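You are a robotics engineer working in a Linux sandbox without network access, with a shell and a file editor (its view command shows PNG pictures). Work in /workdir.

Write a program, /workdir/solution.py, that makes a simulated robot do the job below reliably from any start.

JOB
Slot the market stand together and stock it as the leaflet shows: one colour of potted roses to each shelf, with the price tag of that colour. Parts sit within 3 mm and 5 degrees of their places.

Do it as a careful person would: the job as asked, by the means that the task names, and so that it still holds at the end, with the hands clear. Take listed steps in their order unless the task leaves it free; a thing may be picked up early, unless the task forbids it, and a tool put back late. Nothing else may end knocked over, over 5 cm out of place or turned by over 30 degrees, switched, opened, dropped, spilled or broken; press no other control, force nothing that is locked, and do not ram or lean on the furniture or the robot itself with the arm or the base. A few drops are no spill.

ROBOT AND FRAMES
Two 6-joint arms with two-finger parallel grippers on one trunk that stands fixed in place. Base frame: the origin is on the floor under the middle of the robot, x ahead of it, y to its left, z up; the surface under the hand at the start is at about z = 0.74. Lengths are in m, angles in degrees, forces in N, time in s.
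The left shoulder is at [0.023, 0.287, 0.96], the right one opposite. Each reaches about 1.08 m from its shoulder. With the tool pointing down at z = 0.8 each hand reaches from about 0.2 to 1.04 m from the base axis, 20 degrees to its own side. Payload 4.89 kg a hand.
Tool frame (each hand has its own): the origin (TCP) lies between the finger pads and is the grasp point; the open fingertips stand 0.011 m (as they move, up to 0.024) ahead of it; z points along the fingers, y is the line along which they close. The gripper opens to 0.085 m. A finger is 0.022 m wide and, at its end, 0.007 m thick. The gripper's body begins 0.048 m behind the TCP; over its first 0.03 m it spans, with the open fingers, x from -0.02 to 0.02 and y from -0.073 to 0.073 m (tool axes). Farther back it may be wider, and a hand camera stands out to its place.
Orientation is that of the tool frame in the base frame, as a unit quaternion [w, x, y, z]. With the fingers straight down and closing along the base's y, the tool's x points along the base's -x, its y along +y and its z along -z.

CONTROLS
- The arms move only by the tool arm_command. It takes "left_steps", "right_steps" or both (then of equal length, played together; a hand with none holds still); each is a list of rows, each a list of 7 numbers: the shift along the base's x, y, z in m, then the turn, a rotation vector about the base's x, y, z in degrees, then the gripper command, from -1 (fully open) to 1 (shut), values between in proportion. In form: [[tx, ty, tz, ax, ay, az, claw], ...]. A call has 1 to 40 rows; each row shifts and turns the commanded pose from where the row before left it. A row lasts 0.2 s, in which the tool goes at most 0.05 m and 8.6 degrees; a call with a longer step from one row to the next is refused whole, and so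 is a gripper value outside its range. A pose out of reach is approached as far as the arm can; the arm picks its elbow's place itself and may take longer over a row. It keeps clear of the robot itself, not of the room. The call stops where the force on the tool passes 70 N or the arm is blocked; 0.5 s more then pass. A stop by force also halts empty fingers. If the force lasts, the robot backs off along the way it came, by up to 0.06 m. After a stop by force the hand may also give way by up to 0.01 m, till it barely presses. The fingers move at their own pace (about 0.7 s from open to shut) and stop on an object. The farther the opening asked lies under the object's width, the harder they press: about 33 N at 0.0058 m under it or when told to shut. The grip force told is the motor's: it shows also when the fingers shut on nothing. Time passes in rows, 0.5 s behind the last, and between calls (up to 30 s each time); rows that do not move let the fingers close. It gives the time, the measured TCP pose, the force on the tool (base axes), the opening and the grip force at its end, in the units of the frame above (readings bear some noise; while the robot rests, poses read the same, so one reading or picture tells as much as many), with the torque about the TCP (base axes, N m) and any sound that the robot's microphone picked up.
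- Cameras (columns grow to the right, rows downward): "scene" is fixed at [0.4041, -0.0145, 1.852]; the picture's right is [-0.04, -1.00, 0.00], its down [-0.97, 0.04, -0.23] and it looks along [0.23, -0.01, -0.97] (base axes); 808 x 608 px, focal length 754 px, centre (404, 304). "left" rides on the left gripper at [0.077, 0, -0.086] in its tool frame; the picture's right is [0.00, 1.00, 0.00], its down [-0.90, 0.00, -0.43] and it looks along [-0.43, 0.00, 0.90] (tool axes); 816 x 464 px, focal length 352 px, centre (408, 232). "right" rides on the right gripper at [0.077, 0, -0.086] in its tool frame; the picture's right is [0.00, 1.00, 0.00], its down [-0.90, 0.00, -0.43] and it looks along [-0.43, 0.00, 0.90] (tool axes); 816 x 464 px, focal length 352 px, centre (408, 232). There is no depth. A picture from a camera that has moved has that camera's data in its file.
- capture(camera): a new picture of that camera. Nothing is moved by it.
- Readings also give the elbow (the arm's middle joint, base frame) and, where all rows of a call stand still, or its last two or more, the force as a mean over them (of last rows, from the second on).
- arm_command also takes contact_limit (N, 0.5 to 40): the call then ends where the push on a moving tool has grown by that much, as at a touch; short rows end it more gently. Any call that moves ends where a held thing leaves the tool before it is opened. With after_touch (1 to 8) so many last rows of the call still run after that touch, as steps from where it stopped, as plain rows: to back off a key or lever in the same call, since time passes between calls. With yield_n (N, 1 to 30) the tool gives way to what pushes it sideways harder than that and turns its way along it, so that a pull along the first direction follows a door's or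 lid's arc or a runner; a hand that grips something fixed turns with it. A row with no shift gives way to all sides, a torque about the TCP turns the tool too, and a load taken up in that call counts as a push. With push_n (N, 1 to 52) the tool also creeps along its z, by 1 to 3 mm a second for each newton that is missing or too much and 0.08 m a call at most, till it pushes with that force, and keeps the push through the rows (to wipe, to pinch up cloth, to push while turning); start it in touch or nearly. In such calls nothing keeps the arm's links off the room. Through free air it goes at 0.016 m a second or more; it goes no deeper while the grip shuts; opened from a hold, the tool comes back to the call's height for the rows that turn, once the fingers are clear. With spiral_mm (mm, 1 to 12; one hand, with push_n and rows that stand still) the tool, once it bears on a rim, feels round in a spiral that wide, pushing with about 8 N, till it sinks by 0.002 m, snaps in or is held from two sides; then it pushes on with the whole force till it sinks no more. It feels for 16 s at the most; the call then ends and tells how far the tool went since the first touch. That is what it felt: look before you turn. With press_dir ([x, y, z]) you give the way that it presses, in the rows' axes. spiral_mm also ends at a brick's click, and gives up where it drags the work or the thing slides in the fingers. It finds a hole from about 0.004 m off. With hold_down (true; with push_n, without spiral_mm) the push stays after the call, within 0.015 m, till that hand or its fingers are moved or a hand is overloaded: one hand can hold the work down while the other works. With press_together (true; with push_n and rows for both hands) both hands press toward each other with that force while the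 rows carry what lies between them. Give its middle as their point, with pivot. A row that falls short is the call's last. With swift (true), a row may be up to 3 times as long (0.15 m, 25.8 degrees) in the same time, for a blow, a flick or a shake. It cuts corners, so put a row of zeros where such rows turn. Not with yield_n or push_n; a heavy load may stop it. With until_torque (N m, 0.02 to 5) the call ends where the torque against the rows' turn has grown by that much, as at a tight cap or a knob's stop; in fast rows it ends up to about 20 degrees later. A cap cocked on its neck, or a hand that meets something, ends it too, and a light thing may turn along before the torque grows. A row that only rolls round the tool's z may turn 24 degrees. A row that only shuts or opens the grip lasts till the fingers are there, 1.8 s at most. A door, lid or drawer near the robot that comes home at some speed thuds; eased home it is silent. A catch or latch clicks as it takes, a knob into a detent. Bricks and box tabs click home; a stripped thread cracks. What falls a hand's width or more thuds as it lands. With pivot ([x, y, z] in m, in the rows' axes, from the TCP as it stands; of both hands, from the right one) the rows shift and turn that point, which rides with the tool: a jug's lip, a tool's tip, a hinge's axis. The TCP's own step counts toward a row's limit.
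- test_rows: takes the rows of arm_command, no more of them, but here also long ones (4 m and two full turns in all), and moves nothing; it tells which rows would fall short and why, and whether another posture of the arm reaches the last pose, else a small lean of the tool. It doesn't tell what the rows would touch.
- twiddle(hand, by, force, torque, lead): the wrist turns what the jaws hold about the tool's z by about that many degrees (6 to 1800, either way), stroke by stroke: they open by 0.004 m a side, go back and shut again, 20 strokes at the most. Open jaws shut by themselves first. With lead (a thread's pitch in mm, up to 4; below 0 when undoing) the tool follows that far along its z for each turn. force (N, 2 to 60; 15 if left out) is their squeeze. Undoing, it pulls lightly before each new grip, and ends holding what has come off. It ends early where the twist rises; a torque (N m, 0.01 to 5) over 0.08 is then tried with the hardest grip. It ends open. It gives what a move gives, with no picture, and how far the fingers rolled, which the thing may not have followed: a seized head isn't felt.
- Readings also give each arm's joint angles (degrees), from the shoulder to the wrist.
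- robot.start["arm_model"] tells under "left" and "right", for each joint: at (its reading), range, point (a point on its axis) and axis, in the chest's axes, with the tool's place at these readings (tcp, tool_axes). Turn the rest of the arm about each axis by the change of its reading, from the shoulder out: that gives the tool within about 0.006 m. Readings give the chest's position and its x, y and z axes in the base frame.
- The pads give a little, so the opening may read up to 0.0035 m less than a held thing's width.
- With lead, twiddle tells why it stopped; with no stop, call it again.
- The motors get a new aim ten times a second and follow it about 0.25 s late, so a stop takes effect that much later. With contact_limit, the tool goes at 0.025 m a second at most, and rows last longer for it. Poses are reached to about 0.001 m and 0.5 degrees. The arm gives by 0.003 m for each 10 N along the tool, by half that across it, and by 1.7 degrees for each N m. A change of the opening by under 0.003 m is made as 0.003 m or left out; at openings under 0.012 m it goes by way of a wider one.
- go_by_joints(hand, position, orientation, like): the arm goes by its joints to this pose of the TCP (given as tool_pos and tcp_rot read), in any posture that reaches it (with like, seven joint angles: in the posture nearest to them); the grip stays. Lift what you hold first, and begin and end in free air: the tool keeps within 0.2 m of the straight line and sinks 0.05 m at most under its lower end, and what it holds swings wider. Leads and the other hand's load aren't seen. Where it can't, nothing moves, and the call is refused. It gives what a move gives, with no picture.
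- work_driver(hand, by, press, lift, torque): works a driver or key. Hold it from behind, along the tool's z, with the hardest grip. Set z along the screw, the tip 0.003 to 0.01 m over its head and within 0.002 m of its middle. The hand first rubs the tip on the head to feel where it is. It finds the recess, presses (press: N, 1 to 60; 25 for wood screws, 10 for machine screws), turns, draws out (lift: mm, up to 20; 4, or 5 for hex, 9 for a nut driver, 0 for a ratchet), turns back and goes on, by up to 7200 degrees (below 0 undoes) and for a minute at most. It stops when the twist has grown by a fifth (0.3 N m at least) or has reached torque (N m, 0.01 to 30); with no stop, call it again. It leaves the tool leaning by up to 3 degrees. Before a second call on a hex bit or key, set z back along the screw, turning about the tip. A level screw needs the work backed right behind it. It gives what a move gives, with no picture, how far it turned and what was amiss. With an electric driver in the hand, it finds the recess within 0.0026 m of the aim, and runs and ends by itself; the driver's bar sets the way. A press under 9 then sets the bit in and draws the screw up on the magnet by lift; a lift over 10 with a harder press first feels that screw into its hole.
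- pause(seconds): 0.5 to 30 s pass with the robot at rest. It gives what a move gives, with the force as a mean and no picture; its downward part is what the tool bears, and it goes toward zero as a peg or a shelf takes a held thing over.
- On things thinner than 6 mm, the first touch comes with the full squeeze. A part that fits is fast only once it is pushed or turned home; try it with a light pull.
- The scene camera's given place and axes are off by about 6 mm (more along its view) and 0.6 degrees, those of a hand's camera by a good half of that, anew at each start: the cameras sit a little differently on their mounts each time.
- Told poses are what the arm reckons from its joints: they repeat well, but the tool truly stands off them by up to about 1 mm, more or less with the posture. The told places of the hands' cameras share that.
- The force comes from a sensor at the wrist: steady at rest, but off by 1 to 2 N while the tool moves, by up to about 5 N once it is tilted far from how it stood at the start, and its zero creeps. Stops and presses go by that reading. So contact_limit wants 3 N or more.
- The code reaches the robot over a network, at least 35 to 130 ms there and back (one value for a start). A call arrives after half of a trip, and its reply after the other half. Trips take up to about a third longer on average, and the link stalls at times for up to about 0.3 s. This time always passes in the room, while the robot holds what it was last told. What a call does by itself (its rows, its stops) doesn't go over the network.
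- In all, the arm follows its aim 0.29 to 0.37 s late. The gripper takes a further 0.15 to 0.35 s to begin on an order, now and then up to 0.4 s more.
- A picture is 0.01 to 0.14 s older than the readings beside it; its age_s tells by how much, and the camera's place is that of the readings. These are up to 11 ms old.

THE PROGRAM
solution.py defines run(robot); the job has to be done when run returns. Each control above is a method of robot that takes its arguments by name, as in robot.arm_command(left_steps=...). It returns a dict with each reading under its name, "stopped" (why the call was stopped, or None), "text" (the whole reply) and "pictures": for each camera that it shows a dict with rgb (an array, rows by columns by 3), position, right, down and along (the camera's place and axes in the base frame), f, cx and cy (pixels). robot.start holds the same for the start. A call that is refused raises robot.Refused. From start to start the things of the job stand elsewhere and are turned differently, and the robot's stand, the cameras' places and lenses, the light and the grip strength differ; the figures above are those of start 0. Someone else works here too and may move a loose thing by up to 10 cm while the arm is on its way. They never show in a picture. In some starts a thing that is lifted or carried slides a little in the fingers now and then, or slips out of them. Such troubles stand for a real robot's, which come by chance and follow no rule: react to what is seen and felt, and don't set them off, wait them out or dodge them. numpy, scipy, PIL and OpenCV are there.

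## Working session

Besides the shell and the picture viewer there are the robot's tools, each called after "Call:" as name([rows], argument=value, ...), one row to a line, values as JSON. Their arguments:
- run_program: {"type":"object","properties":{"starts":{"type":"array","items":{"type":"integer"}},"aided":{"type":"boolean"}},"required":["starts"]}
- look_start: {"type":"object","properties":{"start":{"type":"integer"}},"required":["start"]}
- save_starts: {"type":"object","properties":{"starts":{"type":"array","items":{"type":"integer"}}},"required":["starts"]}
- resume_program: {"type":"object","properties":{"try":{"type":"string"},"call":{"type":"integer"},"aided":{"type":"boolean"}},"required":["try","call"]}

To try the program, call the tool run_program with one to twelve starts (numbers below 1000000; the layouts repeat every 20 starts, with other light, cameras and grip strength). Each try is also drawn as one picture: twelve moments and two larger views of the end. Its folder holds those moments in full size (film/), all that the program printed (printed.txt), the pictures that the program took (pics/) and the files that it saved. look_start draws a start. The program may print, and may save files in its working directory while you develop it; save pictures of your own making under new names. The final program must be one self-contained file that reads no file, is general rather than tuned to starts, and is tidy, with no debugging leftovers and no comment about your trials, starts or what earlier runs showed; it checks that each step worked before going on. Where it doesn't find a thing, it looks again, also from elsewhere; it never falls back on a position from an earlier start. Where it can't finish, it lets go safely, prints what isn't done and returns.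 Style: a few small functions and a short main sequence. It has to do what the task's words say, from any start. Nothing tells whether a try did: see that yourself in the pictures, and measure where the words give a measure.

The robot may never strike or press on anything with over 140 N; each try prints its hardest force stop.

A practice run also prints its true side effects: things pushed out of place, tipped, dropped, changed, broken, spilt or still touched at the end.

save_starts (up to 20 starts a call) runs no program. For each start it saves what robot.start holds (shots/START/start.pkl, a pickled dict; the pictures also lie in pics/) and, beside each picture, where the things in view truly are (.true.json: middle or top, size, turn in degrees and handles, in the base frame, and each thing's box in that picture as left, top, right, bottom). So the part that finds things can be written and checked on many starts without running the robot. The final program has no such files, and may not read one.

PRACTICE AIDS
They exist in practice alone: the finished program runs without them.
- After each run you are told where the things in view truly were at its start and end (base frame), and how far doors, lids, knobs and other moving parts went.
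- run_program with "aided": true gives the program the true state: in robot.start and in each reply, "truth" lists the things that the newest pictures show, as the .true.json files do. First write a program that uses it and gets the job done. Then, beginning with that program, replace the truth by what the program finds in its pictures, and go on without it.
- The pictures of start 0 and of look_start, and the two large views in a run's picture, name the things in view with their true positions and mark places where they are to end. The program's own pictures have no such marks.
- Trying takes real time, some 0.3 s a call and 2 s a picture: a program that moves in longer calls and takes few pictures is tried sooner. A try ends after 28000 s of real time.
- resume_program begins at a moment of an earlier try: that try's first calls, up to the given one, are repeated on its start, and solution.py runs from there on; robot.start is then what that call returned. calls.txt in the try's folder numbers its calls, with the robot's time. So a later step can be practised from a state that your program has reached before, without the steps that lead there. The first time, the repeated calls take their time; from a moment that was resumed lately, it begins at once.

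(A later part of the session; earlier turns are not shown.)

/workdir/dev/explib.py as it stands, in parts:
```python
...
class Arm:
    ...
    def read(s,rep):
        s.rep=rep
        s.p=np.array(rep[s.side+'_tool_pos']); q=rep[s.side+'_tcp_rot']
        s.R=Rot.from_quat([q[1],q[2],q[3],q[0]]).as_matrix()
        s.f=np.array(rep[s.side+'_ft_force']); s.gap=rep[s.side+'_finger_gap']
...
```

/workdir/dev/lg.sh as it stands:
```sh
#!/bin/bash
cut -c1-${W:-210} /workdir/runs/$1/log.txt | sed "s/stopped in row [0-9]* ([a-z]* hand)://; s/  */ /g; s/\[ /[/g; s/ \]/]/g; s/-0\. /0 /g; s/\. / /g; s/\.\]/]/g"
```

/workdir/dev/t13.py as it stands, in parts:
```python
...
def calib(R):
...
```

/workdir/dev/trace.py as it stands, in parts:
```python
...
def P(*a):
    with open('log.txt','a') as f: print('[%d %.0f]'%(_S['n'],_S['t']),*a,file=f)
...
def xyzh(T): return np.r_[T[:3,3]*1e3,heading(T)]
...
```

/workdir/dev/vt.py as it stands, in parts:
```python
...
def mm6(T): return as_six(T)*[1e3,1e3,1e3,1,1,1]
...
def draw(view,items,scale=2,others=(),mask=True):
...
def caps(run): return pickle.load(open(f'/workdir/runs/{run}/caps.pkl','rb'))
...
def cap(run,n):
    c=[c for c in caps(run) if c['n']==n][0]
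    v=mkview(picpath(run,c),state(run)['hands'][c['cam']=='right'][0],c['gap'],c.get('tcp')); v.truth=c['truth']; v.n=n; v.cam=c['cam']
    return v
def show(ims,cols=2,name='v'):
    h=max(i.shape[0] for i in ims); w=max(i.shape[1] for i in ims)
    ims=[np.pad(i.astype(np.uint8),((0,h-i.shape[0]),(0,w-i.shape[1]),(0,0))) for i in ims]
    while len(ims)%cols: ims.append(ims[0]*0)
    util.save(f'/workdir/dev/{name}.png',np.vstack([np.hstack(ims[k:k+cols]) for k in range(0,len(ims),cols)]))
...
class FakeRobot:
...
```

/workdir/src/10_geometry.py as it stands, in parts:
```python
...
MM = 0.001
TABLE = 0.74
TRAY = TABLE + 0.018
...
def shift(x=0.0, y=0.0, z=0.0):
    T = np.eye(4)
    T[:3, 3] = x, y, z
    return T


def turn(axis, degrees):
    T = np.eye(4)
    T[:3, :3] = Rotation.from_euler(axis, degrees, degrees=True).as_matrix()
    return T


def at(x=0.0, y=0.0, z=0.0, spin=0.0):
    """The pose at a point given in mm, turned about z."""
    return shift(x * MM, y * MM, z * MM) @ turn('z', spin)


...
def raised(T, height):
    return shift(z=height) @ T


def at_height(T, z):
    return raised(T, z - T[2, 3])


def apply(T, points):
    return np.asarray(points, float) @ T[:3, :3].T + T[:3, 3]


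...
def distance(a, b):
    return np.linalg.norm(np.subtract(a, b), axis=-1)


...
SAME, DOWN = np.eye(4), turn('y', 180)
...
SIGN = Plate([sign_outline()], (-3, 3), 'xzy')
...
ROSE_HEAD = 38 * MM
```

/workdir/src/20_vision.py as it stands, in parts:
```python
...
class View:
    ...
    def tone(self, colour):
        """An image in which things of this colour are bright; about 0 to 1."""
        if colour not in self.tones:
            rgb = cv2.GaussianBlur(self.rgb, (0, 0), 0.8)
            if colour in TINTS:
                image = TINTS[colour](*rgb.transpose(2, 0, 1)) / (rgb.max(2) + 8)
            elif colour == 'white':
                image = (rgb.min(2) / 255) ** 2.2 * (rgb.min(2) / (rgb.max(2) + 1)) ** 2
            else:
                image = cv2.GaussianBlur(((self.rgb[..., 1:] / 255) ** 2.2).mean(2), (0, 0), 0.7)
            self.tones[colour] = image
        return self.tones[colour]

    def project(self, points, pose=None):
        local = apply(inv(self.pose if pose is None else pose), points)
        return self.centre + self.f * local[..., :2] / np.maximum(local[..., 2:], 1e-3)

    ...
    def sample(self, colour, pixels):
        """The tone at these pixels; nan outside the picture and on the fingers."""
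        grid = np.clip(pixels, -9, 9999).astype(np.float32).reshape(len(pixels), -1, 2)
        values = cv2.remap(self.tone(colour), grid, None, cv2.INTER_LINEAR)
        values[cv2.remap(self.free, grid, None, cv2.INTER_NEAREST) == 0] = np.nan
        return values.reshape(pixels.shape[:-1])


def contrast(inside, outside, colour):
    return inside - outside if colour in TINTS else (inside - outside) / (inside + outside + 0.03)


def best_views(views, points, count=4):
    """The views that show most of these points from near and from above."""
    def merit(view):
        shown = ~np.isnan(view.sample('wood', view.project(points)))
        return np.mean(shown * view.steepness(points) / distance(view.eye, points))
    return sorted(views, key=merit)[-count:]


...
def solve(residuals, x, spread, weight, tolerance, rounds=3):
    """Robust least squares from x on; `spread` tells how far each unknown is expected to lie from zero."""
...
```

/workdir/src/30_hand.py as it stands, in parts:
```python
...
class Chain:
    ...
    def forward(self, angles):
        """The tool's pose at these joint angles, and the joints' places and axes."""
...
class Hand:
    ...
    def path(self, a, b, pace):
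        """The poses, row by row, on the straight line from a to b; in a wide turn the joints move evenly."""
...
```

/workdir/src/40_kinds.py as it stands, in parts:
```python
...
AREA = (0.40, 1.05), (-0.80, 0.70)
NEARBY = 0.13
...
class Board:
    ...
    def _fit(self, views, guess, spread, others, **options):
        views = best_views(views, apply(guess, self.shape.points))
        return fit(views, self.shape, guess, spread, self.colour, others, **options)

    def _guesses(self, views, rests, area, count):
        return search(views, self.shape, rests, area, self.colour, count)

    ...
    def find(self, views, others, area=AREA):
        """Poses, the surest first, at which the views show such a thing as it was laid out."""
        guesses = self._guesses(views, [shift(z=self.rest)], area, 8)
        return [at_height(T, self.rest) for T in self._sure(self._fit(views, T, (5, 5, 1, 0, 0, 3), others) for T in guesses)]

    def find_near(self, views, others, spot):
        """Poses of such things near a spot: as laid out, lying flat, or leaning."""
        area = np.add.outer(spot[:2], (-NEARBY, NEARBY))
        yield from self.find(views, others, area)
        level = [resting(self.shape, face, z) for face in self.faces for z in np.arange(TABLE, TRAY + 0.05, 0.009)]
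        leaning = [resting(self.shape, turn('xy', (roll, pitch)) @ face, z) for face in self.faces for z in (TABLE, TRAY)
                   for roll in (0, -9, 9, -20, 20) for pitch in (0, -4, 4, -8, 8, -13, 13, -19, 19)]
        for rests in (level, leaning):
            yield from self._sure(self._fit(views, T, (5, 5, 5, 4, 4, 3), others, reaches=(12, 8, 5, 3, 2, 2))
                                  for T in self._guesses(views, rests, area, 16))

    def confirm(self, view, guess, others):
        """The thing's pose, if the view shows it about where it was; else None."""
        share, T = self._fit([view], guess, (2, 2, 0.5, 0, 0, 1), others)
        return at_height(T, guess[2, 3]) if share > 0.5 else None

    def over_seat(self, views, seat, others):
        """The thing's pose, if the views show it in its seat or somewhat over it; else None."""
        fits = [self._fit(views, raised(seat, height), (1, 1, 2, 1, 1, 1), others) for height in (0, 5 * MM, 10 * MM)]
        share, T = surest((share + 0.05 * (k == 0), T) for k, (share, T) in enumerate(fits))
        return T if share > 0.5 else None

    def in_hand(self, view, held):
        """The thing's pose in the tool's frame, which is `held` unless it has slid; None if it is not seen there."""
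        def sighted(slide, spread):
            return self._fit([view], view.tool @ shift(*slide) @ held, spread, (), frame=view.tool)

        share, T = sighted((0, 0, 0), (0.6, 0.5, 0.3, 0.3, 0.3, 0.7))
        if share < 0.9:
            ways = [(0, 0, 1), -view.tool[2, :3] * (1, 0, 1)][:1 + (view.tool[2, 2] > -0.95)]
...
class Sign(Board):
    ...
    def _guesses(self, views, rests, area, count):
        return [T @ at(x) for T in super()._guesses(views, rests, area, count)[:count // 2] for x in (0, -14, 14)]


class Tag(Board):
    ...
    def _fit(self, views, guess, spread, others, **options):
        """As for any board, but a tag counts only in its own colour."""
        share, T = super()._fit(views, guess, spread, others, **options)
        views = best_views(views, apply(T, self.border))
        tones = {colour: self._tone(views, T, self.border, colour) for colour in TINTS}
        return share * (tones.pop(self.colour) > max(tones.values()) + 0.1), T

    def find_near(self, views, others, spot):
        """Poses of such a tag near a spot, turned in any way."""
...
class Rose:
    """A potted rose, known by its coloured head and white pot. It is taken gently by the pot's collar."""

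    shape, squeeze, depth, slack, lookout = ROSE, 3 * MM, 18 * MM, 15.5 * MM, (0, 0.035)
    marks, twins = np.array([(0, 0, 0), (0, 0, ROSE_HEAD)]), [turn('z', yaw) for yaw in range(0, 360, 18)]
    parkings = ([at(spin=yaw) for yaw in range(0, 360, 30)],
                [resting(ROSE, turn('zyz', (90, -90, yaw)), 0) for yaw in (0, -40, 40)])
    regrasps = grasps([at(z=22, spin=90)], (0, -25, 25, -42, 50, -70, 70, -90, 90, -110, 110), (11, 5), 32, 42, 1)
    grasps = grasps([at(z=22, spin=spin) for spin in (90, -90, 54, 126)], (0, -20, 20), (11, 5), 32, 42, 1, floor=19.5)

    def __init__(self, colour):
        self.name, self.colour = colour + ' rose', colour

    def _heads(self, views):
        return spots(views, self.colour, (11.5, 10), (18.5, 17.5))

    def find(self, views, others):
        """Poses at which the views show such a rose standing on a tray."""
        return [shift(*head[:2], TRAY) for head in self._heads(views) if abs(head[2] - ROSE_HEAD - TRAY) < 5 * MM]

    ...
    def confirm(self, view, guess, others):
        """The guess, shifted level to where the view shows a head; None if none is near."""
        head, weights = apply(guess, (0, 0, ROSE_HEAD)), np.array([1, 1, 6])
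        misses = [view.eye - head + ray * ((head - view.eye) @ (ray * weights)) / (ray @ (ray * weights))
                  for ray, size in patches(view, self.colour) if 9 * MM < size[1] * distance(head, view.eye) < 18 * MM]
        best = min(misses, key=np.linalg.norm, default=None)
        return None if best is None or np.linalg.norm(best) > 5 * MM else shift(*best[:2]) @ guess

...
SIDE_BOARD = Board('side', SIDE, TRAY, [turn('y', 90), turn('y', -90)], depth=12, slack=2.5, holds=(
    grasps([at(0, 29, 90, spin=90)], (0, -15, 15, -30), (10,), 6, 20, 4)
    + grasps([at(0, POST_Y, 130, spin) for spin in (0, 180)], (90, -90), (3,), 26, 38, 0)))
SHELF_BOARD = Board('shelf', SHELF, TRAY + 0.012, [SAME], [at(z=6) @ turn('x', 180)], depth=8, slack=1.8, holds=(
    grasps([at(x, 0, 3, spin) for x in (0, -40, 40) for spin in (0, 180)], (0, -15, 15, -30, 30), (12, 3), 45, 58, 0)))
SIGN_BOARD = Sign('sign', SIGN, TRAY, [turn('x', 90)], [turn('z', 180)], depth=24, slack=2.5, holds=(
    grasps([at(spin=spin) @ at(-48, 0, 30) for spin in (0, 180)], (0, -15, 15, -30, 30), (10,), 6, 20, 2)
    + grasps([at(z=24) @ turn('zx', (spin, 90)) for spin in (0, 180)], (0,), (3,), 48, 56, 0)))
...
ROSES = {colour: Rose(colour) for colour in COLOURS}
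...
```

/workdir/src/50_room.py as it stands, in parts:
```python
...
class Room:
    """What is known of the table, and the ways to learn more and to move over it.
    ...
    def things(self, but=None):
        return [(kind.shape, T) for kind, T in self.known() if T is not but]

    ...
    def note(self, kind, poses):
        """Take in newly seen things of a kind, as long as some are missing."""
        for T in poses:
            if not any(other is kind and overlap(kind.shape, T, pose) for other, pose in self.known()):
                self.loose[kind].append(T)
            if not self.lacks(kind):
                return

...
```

View /workdir/dev/v.png

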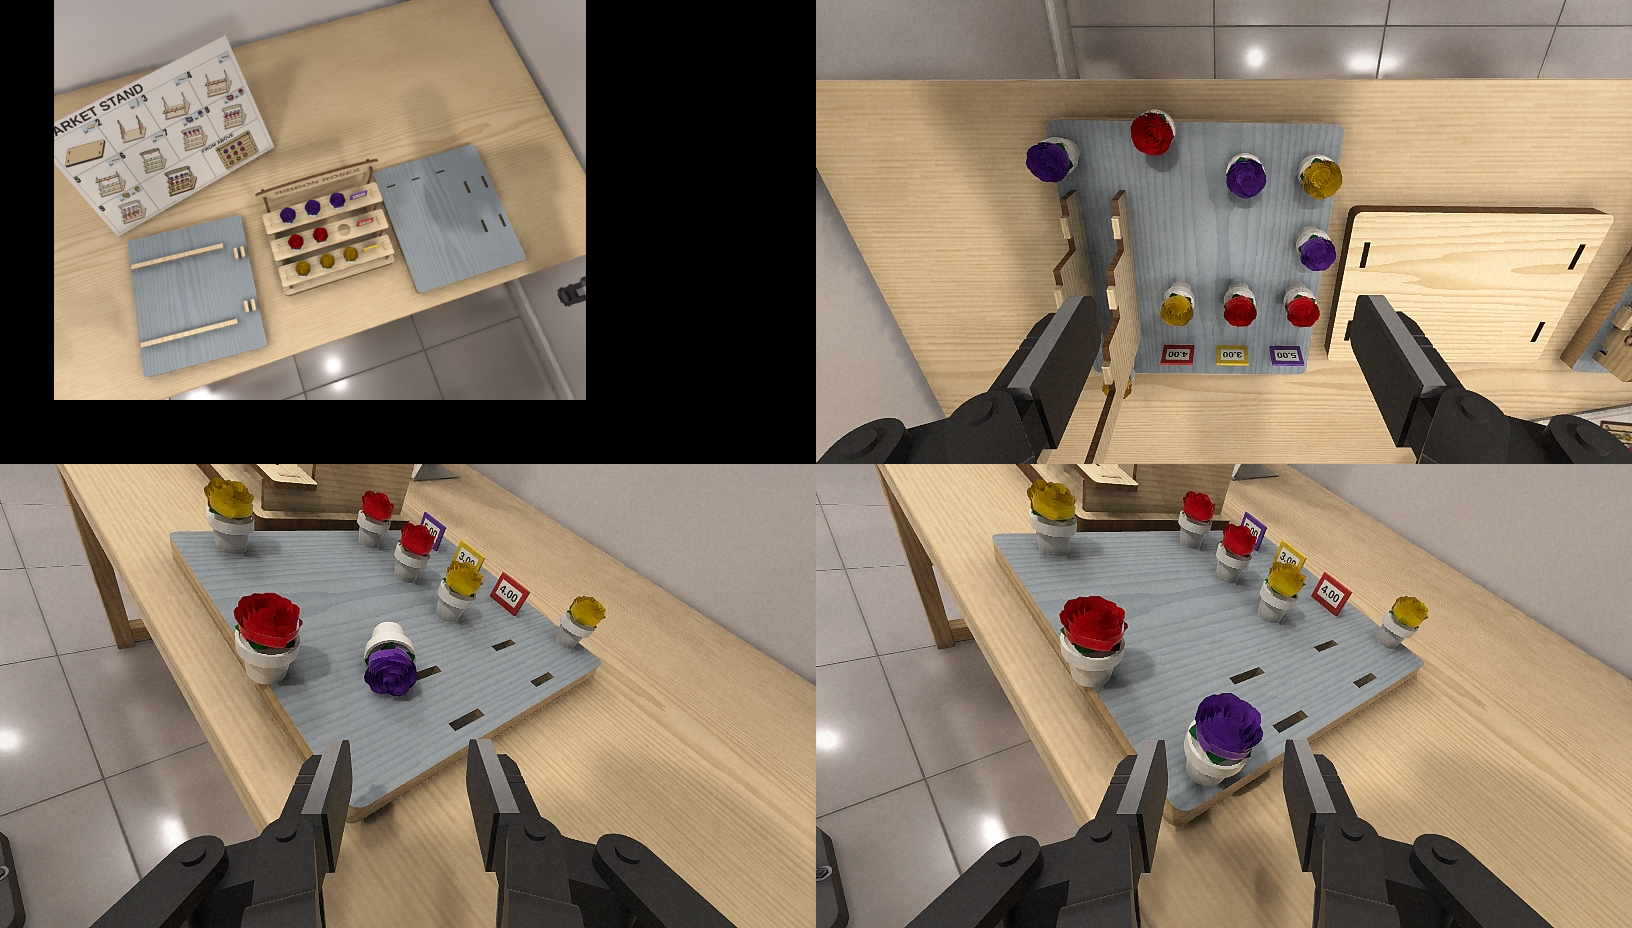

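```bash
cd /workdir; cat > /tmp/q.py <<'E'
exec(open('/workdir/dev/vt.py').read())
R='015_start5'
room=Room(FakeRobot(5)); h=room.right
print([c['n'] for c in caps(R) if 180<c['n']<220])
for na,nb in ((195,197),(212,216)):
    A=cap(R,na).tool; B=cap(R,nb).tool; B2=at_height(B,A[2,3])
    print(mm6(A@DOWN))
    home=h.chain.home.copy()
    for T in [A]+h.path(A,B2,.045)+h.path(B2,B,.045):
        a=h.chain.solve(T); P=h.chain.forward(a)[1]
        print((T[:3,3]*1e3).round(),a.round(),(P[2:4]*1e3).round().tolist())
    break
print(room.robot.start['arm_model']['right'])
print(room.robot.start['right_elbow'],room.robot.start['right_joint angles'])
E
python3 /tmp/q.py | cut -c1-900
```

```text
[187, 189, 191, 193, 195, 197, 204, 206, 208, 210, 212, 216]
[ 527.6  -391.8   911.2    -2.45   -4.31  -55.01]
[ 528. -392.  911.] [-11.   4. 124. 131.  93.  44.] [[88.0, -418.0, 1384.0], [394.0, -480.0, 1147.0]]
[ 525. -397.  911.] [-15.   3. 123. 127.  87.  43.] [[85.0, -419.0, 1384.0], [388.0, -503.0, 1151.0]]
[ 523. -403.  911.] [-19.   3. 123. 124.  81.  43.] [[83.0, -421.0, 1385.0], [382.0, -526.0, 1154.0]]
[ 521. -409.  911.] [-23.   3. 123. 121.  76.  42.] [[84.0, -423.0, 1384.0], [375.0, -549.0, 1154.0]]
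[ 519. -414.  911.] [-28.   3. 124. 119.  70.  42.] [[82.0, -424.0, 1385.0], [360.0, -569.0, 1149.0]]
[ 517. -420.  911.] [-32.   3. 125. 117.  64.  41.] [[82.0, -425.0, 1385.0], [344.0, -588.0, 1143.0]]
[ 515. -426.  911.] [-36.   3. 126. 115.  58.  40.] [[83.0, -428.0, 1384.0], [328.0, -605.0, 1135.0]]
[ 513. -431.  911.] [-40.   3. 129. 115.  52.  40.] [[80.0, -428.0, 1385.0], [304.0, -616.0, 1123.0]]
[ 511. -437.  911.] [-44.   3. 132. 115.  46.  39.] [[80.0, -429.0, 1385.0], [281.0, -624.0, 1110.0]]
[ 508. -443.  911.] [-48.   3. 134. 114.  41.  38.] [[80.0, -432.0, 1385.0], [258.0, -629.0, 1096.0]]
[ 507. -447.  911.] [-51.   3. 137. 116.  36.  38.] [[79.0, -433.0, 1385.0], [237.0, -627.0, 1083.0]]
[ 505. -451.  911.] [-54.   3. 140. 117.  32.  38.] [[79.0, -434.0, 1384.0], [218.0, -622.0, 1070.0]]
[ 504. -455.  911.] [-56.   4. 143. 118.  27.  38.] [[81.0, -438.0, 1384.0], [199.0, -616.0, 1056.0]]
[ 502. -460.  911.] [-59.   4. 146. 120.  23.  39.] [[83.0, -444.0, 1384.0], [182.0, -608.0, 1042.0]]
[ 502. -460.  880.] [-59.  11. 148. 128.  23.  39.] [[109.0, -487.0, 1377.0], [182.0, -608.0, 1012.0]]
[ 502. -460.  850.] [-59.  19. 148. 136.  23.  39.] [[137.0, -533.0, 1363.0], [182.0, -608.0, 981.0]]
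[ 502. -460.  819.] [-59.  27. 148. 144.  23.  39.] [[164.0, -579.0, 1340.0], [182.0, -608.0, 950.0]]
{'at': [-0.1, 3.31, 0.0, 109.41, 112.71, 90.0, -0.09], 'range': [[-170.0, 170.0], [-95.0, 112.0], [0.0, 0.0], [2.0, 164.0], [-66.0, 273.0], [-170.0, 170.0], [-175.0, 175.0]], 'point': [[0.06, -0.42, 0.0], [0.0602, -0.282, 0.0], [0.0602, -0.282, 0.0], [0.0846, -0.413, 0.4243], [0.4461, -0.4137, 0.2729], [0.4464, -0.2867, 0.2729], [0.5463, -0.2869, 0.1728]], 'axis': [[0.0, 0.0, 1.0], [0.0017, 1.0, 0.0], [0.0, 0.0, 0.0], [0.0017, 1.0, 0.0], [-0.0017, -1.0, 0.0], [-1.0, 0.0017, 0.0003], [-0.0003, -0.0001, -1.0]], 'slides': [False, False, False, False, False, False, False], 'tcp': [0.5463, -0.2869, 0.0308], 'tool_axes': [[-1.0, 0.0001, 0.0003], [0.0001, 1.0, -0.0001], [-0.0003, -0.0001, -1.0]]}
[0.0849, -0.4127, 1.3839] [-0.1, 3.3, 0.0, 109.4, 112.7, 90.0, -0.1]
```

```bash
cd /workdir; python3 - <<'E'
K='src/40_kinds.py'
s=open(K).read()
a=s.index('''    def find_near(self, views, others, spot):
        """Poses of such roses'''); b=s.index('''    def confirm(self, view, guess, others):
        """The guess, shifted''')
s=s[:a]+'''    def find_near(self, views, others, spot):
        """Poses of such roses near a spot: standing, leaning or lying."""
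        for head in self._heads(views):
            if distance(head[:2], spot[:2]) < NEARBY:
                upright = abs(head[2] - ROSE_HEAD - TRAY) < 4 * MM
                T = shift(*head) @ (SAME if upright else self._attitude(views, head)) @ shift(z=-ROSE_HEAD)
                gap = min(apply(T, self.shape.points)[:, 2].min() - (TABLE, TRAY), key=abs)
                yield raised(T, -gap) if abs(gap) < 5 * MM else T

    def _attitude(self, views, head):
        """The turn about its head at which the pot covers most white and least else in the views."""
        axes = np.array([T[:3, 2] for T in self.attitudes])
        scores = np.zeros(len(axes))
        for view in views:
            span = np.linspace(-42, 42, 43) * MM * view.f / distance(head, view.eye)
            pixels = view.project(head) + np.array(list(itertools.product(span, span)))
            rays, white = view.rays(pixels), view.sample('white', pixels)

            def covered(centres, radius):
                return np.linalg.norm(np.cross(centres[:, None] - view.eye, rays), axis=2) < radius * MM

            pot = covered(head - 0.016 * axes, 15) | covered(head - 0.027 * axes, 12)
            if not np.isnan(white).all():
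                gain = np.nan_to_num(np.minimum(white / np.nanpercentile(white, 98), 0.8) - 0.4)
                scores += (pot & ~covered(head[None], 15)) @ gain
        scores[0] += 0.2 * abs(scores.max())
        return self.attitudes[scores.argmax()]

'''+s[b:]
s=s.replace("""    parkings = ([at(spin=yaw)""","""    attitudes = [SAME] + [turn('yz', (lean, yaw)) for lean in (90, 45) for yaw in range(0, 360, 5)]
    parkings = ([at(spin=yaw)""")
open(K,'w').write(s)
E
cat > dev/t15.py <<'E'
"""rose attitude on recorded views: RUN:n1,n2,..."""
exec(open('/workdir/dev/vt.py').read())
for arg in sys.argv[1:]:
    R,ns=arg.split(':'); a,b=map(int,ns.split('-'))
    vs=[cap(R,c['n']) for c in caps(R) if a<=c['n']<=b and c['cam']!='scene']
    tr={tuple(t['centre']):t for v in vs for t in v.truth or [] if 'rose' in t['name']}
    out=[]
    for k in ROSES.values():
        for head in k._heads(vs):
            T=k._attitude(vs,head); c=head-0.014*T[:3,2]
            t=min(tr.values(),key=lambda t:distance(t['centre'],c))
            out.append('%s%s lean %.0f yaw %.0f (true tilt %s yaw %s d %.0f)'%(k.name[0],(head*1e3).round().astype(int).tolist(),np.degrees(np.arccos(T[2,2])),np.degrees(np.arctan2(T[1,2],T[0,2])),t['tilt'],t['yaw'],1e3*distance(t['centre'],c)) if T[2,2]<1 or t['tilt']>5 else 'ok')
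    print(arg,len(vs),*out,sep=' | ')
E
python3 dev/t15.py 015_start5:37-46 015_start5:47-56 015_start5:185-195 015_start5:202-212 015_start5:272-283 015_start5:290-300 015_start5:307-317; for r in 2 13 15; do dev/lg.sh 014_start$r | grep -aE "stock.*LYING" | cut -c1-60 | head -3; done
```

```text
015_start5:37-46 | 5 | p[542, -426, 796] lean 90 yaw -75 (true tilt 0 yaw 70.0 d 19) | p[556, -268, 795] lean 90 yaw 170 (true tilt 0 yaw -91.0 d 18) | p[627, -201, 794] lean 90 yaw -45 (true tilt 0 yaw -91.0 d 63) | r[520, -342, 795] lean 90 yaw 160 (true tilt 0 yaw 76.0 d 18) | y[557, -206, 794] lean 45 yaw 10 (true tilt 0 yaw -91.0 d 10) | y[690, -333, 794] lean 45 yaw -40 (true tilt 0 yaw -91.0 d 11) | y[796, -406, 794] lean 45 yaw -60 (true tilt 0 yaw 55.0 d 10)
015_start5:47-56 | 5 | p[627, -203, 796] lean 90 yaw -125 (true tilt 0 yaw -91.0 d 62) | p[542, -427, 796] lean 90 yaw -60 (true tilt 0 yaw 70.0 d 20) | r[692, -209, 795] lean 90 yaw -115 (true tilt 0 yaw -91.0 d 19) | r[692, -270, 794] lean 90 yaw 175 (true tilt 0 yaw -91.0 d 18) | y[795, -406, 795] lean 90 yaw -30 (true tilt 0 yaw 55.0 d 19) | y[690, -333, 795] lean 90 yaw -15 (true tilt 0 yaw -91.0 d 20)
015_start5:185-195 | 5 | p[542, -426, 796] lean 90 yaw -115 (true tilt 0 yaw 70.0 d 19) | r[520, -342, 795] lean 90 yaw 175 (true tilt 0 yaw 76.0 d 18) | r[691, -271, 795] lean 90 yaw 120 (true tilt 0 yaw -91.0 d 19) | y[557, -206, 794] lean 45 yaw 10 (true tilt 0 yaw -91.0 d 10) | y[690, -333, 794] lean 45 yaw -35 (true tilt 0 yaw -91.0 d 11) | y[796, -406, 794] lean 45 yaw -45 (true tilt 0 yaw 55.0 d 10)
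015_start5:202-212 | 5 | p[545, -429, 796] lean 90 yaw -110 (true tilt 0 yaw 78.0 d 19) | r[520, -342, 795] lean 90 yaw -160 (true tilt 0 yaw 76.0 d 18) | r[691, -271, 795] lean 90 yaw 120 (true tilt 0 yaw -91.0 d 19) | y[557, -206, 794] lean 45 yaw 10 (true tilt 0 yaw -91.0 d 10) | y[690, -333, 794] lean 45 yaw -30 (true tilt 0 yaw -91.0 d 11) | y[797, -406, 793] lean 45 yaw -35 (true tilt 0 yaw 55.0 d 10)
015_start5:272-283 | 5 | p[578, -383, 773] lean 90 yaw -125 (true tilt 90 yaw 144.0 d 2) | r[521, -342, 795] lean 90 yaw -140 (true tilt 0 yaw 76.0 d 19) | y[557, -206, 794] lean 45 yaw 0 (true tilt 0 yaw -91.0 d 10) | y[692, -332, 793] lean 90 yaw -70 (true tilt 0 yaw -91.0 d 18) | ok
015_start5:290-300 | 5 | p[578, -383, 774] lean 90 yaw -125 (true tilt 90 yaw 144.0 d 1) | r[519, -342, 795] lean 90 yaw -140 (true tilt 0 yaw 73.0 d 19) | y[557, -206, 794] lean 45 yaw -5 (true tilt 0 yaw -91.0 d 10) | y[691, -333, 794] lean 90 yaw -70 (true tilt 0 yaw -91.0 d 18) | ok
015_start5:307-317 | 5 | p[578, -383, 774] lean 90 yaw -125 (true tilt 90 yaw 144.0 d 2) | y[557, -206, 794] lean 45 yaw 0 (true tilt 0 yaw -91.0 d 10) | y[691, -333, 794] lean 90 yaw -70 (true tilt 0 yaw -91.0 d 18) | ok
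[32 48] stock 15 31s {'yellow rose': [[552, -335, 758, 0], [
[148 261] stock 4 1s {'yellow rose': [[597, -696, 756, 94, '
[250 403] stock 4 0s {'yellow rose': [[698, -454, 758, 0], [
[60 158] stock 28 24s {'yellow rose': [[653, -303, 758, 0], 
[375 622] stock 7 1s {'yellow rose': [[559, -220, 758, 0], [
[384 634] stock 11 1s {'yellow rose': [[559, -220, 758, 0], 
```

```bash
cd /workdir; cat > /tmp/q.py <<'E'
exec(open('/workdir/dev/vt.py').read())
def crops(R,a,b,head):
    ims=[]
    for c in caps(R):
        if a<=c['n']<=b and c['cam']!='scene':
            v=cap(R,c['n']); head=np.array(head); span=np.linspace(-50,50,150)*MM*v.f/distance(head,v.eye)
            px=(v.project(head)+np.stack(np.meshgrid(span,span),-1)).astype(np.float32)
            im=cv2.remap(v.rgb,px,None,cv2.INTER_LINEAR); w=cv2.remap(v.tone('white'),px,None,cv2.INTER_LINEAR)
            w=np.repeat((w/max(np.percentile(w,98),1e-6)*255).clip(0,255)[...,None],3,2)
            ims.append(np.hstack([im,w]))
    return ims[:5]+[ims[0]*0]*(5-len(ims))
ims=crops('015_start5',272,283,(.578,-.383,.773))+crops('015_start5',272,283,(.521,-.342,.795))+crops('015_start5',47,56,(.795,-.406,.795))+crops('014_start13',130,150,(.597,-.696,.756))+crops('014_start2',38,62,(.51,-.333,.756))
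show(ims,5)
E
python3 /tmp/q.py
```

```text
(no output)
```

View /workdir/dev/v.png

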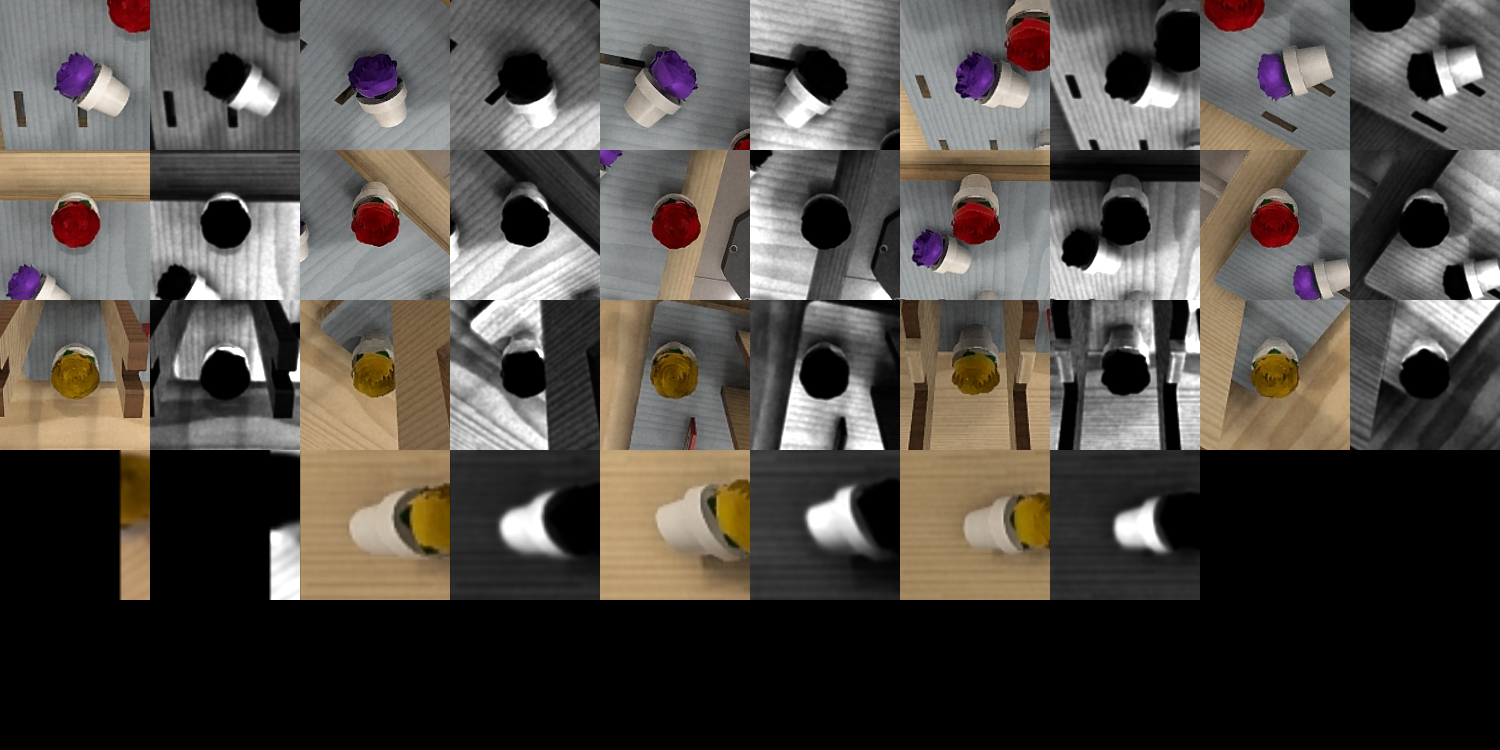

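```bash
cd /workdir; python3 - <<'E'
K='src/40_kinds.py'
s=open(K).read()
a=s.index('''    def _attitude('''); b=s.index('''    def confirm(self, view, guess, others):
        """The guess, shifted''')
s=s[:a]+'''    def _attitude(self, views, head):
        """The turn about its head at which a fallen pot stands out bright in the views; none if it does nowhere."""
        axes, scores = np.array([T[:3, 2] for T in self.fallen]), []
        for view in views:
            span = np.linspace(-50, 50, 51) * MM * view.f / distance(head, view.eye)
            pixels = view.project(head) + np.array(list(itertools.product(span, span)))
            white = view.sample('white', pixels)
            rays, white = view.rays(pixels[~np.isnan(white)]), white[~np.isnan(white)]
            to_head, to_collar, to_pot = (np.linalg.norm(np.cross((head - back * MM * axes - view.eye)[:, None], rays), axis=2) / MM
                                          for back in (0, 16, 28))
            beyond = np.minimum(to_collar - 15, to_pot - 12)
            inside, around = (beyond < 0) & (to_head > 17), (beyond > 3) & (beyond < 9) & (to_head > 20)
            if len(white) > 1600:
                scores.append(contrast(inside @ white / (inside.sum(1) + 5), (around @ white ** 2 / (around.sum(1) + 1)) ** 0.5, 'white'))
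        score = np.mean(scores or [0 * axes[:, 0]], axis=0)
        self.dbg=score.max()
        return self.fallen[score.argmax()] if score.max() > 0.13 else SAME

'''+s[b:]
s=s.replace("attitudes = [SAME] + [turn('yz', (lean, yaw)) for lean in (90, 45) for yaw in range(0, 360, 5)]","fallen = [turn('yz', (lean, yaw)) for lean in (90, 60) for yaw in range(0, 360, 4)]")
open(K,'w').write(s)
E
sed -i "s/ if T\[2,2\]<1 or t\['tilt'\]>5 else 'ok')/+' %.2f'%k.dbg if T[2,2]<1 or t['tilt']>5 else 'ok %.2f'%k.dbg)/" dev/t15.py
python3 dev/t15.py 015_start5:37-46 015_start5:47-56 015_start5:185-195 015_start5:202-212 015_start5:272-283 015_start5:290-300 015_start5:307-317 015_start5:460-471 014_start13:130-150 014_start13:19-32 014_start15:33-60 014_start2:19-34 014_start0:470-478
```

```text
015_start5:37-46 | 5 | ok 0.07 | ok 0.07 | ok 0.04 | ok 0.03 | y[557, -206, 794] lean 60 yaw 16 (true tilt 0 yaw -91.0 d 13) 0.16 | ok 0.07 | y[796, -406, 794] lean 60 yaw -32 (true tilt 0 yaw 55.0 d 13) 0.15
015_start5:47-56 | 5 | p[627, -203, 796] lean 60 yaw 64 (true tilt 0 yaw -91.0 d 65) 0.15 | ok 0.08 | ok 0.13 | ok 0.04 | ok 0.09 | ok 0.07
015_start5:185-195 | 5 | ok 0.06 | ok -0.02 | r[691, -271, 795] lean 90 yaw 100 (true tilt 0 yaw -91.0 d 19) 0.21 | ok 0.13 | ok 0.07 | y[796, -406, 794] lean 90 yaw -4 (true tilt 0 yaw 55.0 d 18) 0.22
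015_start5:202-212 | 5 | ok 0.07 | ok -0.01 | r[691, -271, 795] lean 90 yaw 104 (true tilt 0 yaw -91.0 d 19) 0.21 | y[557, -206, 794] lean 60 yaw 16 (true tilt 0 yaw -91.0 d 13) 0.14 | ok 0.04 | y[797, -406, 793] lean 90 yaw -4 (true tilt 0 yaw 55.0 d 18) 0.20
015_start5:272-283 | 5 | p[578, -383, 773] lean 90 yaw -128 (true tilt 90 yaw 144.0 d 2) 0.23 | ok -0.03 | ok 0.05 | ok 0.02 | y[797, -406, 793] lean 90 yaw -8 (true tilt 0 yaw 55.0 d 17) 0.24
015_start5:290-300 | 5 | p[578, -383, 774] lean 90 yaw -128 (true tilt 90 yaw 144.0 d 1) 0.24 | ok -0.03 | ok 0.06 | ok 0.02 | y[796, -406, 794] lean 90 yaw -8 (true tilt 0 yaw 55.0 d 18) 0.25
015_start5:307-317 | 5 | p[578, -383, 774] lean 90 yaw -128 (true tilt 90 yaw 144.0 d 1) 0.26 | ok 0.06 | ok 0.03 | y[797, -406, 793] lean 90 yaw -8 (true tilt 0 yaw 55.0 d 17) 0.25
015_start5:460-471 | 6 | ok 0.09 | ok 0.09 | ok 0.07 | r[689, -11, 845] lean 60 yaw -52 (true tilt 0 yaw -148.0 d 13) 0.13 | ok 0.09 | ok 0.10 | ok 0.11
014_start13:130-150 | 6 | ok 0.09 | ok -0.01 | ok 0.07 | ok -0.02 | ok 0.05 | ok 0.04 | ok 0.04 | ok 0.00 | y[595, -658, 758] lean 90 yaw 96 (true tilt 90 yaw -172.0 d 3) 0.60
014_start13:19-32 | 7 | ok 0.05 | ok 0.05 | ok 0.08 | ok 0.05
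014_start15:33-60 | 13 | ok 0.02 | ok 0.03 | ok 0.02 | ok -0.01 | ok 0.02 | ok -0.01 | ok -0.02 | ok 0.01 | y[894, -546, 756] lean 90 yaw 88 (true tilt 90 yaw -7.0 d 4) 0.48
014_start2:19-34 | 8 | ok 0.07 | ok -0.00 | ok 0.10 | ok 0.11 | ok 0.09 | ok 0.06 | ok 0.03 | ok 0.10
014_start0:470-478 | 4 | ok 0.11 | r[687, -49, 848] lean 60 yaw -48 (true tilt 0 yaw -75.0 d 15) 0.17 | y[615, 42, 810] lean 60 yaw 52 (true tilt 0 yaw -91.0 d 14) 0.20 | ok 0.11 | ok 0.10
```

```bash
cd /workdir; python3 - <<'E'
K='src/20_vision.py'
s=open(K).read()
s=s.replace("""                image = (rgb.min(2) / 255) ** 2.2 * (rgb.min(2) / (rgb.max(2) + 1)) ** 2
""","""                rgb *= (0.84, 0.91, 1)  # the pots' white is a warm one, and the trays' grey a cool one
                image = (rgb.min(2) / 255) ** 2.2 * (rgb.min(2) / (rgb.max(2) + 1)) ** 2
""")
open(K,'w').write(s)
E
sed -i 's/score.max() > 0.13/score.max() > 0.24/' src/40_kinds.py
python3 dev/t15.py 015_start5:37-46 015_start5:47-56 015_start5:185-195 015_start5:202-212 015_start5:272-283 015_start5:290-300 015_start5:307-317 015_start5:460-471 014_start13:130-150 014_start13:19-32 014_start15:33-60 014_start2:19-34 014_start0:470-478 014_start0:490-502 014_start0:516-528| sed 's/| ok//g'
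```

```text
015_start5:37-46 | 5  0.11  0.14  0.06  0.07  0.11  0.20  0.20
015_start5:47-56 | 5  0.03  0.07  0.07  0.04  0.08  0.07
015_start5:185-195 | 5  0.10  0.05 | r[691, -271, 795] lean 90 yaw 24 (true tilt 0 yaw -91.0 d 20) 0.25  0.12  0.21  0.19
015_start5:202-212 | 5  0.10  0.06 | r[691, -271, 795] lean 90 yaw 28 (true tilt 0 yaw -91.0 d 20) 0.25  0.11  0.19  0.20
015_start5:272-283 | 5 | p[578, -383, 773] lean 90 yaw -128 (true tilt 90 yaw 144.0 d 2) 0.47  0.06  0.13  0.18 | y[797, -406, 793] lean 90 yaw -8 (true tilt 0 yaw 55.0 d 17) 0.26
015_start5:290-300 | 5 | p[578, -383, 774] lean 90 yaw -128 (true tilt 90 yaw 144.0 d 1) 0.48  0.07  0.12  0.20 | y[796, -406, 794] lean 90 yaw -8 (true tilt 0 yaw 55.0 d 18) 0.27
015_start5:307-317 | 5 | p[578, -383, 774] lean 90 yaw -128 (true tilt 90 yaw 144.0 d 1) 0.49  0.11  0.20 | y[797, -406, 793] lean 90 yaw -8 (true tilt 0 yaw 55.0 d 17) 0.26
015_start5:460-471 | 6  0.10  0.13  0.09  0.12  0.08  0.11  0.11
014_start13:130-150 | 6  0.08  0.04  0.05  0.05  0.16  0.14  0.05  0.11 | y[595, -658, 758] lean 90 yaw 96 (true tilt 90 yaw -172.0 d 3) 0.62
014_start13:19-32 | 7  0.18  0.05  0.07  0.15
014_start15:33-60 | 13  0.03  0.05  0.00  0.06  0.07  0.04  0.02  0.04 | y[894, -546, 756] lean 90 yaw 88 (true tilt 90 yaw -7.0 d 4) 0.50
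014_start2:19-34 | 8  0.10  0.03  0.07  0.13  0.15  0.04  0.04  0.11
014_start0:470-478 | 4  0.13  0.17  0.21  0.12  0.10
014_start0:490-502 | 7  0.18  0.19  0.11  0.11  0.11  0.06
014_start0:516-528 | 7  0.16  0.18  0.11  0.12  0.11  0.12
```

```bash
cd /workdir; python3 - <<'E'
K='src/40_kinds.py'
s=open(K).read()
s=s.replace("        self.dbg=score.max()\n","").replace("if score.max() > 0.24 else SAME","if score.max() > 0.32 or head[2] < TABLE + 0.026 else SAME")
open(K,'w').write(s)
E
sed -i "s/+' %.2f'%k.dbg//; s/'ok %.2f'%k.dbg/'ok'/" dev/t15.py
cat > /tmp/q.py <<'E'
__name__='x'
exec(open('/workdir/dev/t13.py').read())
room,views=calib('015_start5')
for k in (SIDE_BOARD,SHELF_BOARD): room.note(k,k.find(views,room.things()))
k=SIGN_BOARD
for g in k._guesses(views,[shift(z=TRAY)],AREA,8):
    share,T=k._fit(views,g,(5,5,1,0,0,3),room.things()); print(xyzh(g).round(),xyzh(T).round(),'%.2f'%share)
G=at(667,170,758,176); share,T=k._fit(views,G,(5,5,1,0,0,3),room.things()); print(share,xyzh(T))
show([draw(v,[(SIGN,T)],1) for v in best_views(views,apply(T,SIGN.points))],2)
E
python3 /tmp/q.py
```

```text
[463.  73. 758.  90.] [461.  74. 756.  90.] 0.23
[463.  59. 758.  90.] [461.  61. 757.  90.] 0.24
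[463.  87. 758.  90.] [461.  81. 757.  90.] 0.25
[463.   7. 758. -90.] [461.   7. 757. -90.] 0.21
[463.  21. 758. -90.] [461.  20. 757. -90.] 0.23
[463.  -7. 758. -90.] [461. -13. 758. -90.] 0.20
[463.  43. 758.  90.] [461.  45. 757.  90.] 0.23
[463.  29. 758.  90.] [461.  26. 756.  90.] 0.20
[463.  57. 758.  90.] [461.  61. 757.  90.] 0.24
[463. 103. 758. -90.] [461. 106. 757. -90.] 0.24
[463. 117. 758. -90.] [461. 116. 758. -90.] 0.26
[463.  89. 758. -90.] [461.  94. 758. -90.] 0.26
0.8470464135021097 [667.28 170.17 757.94 175.86]
```

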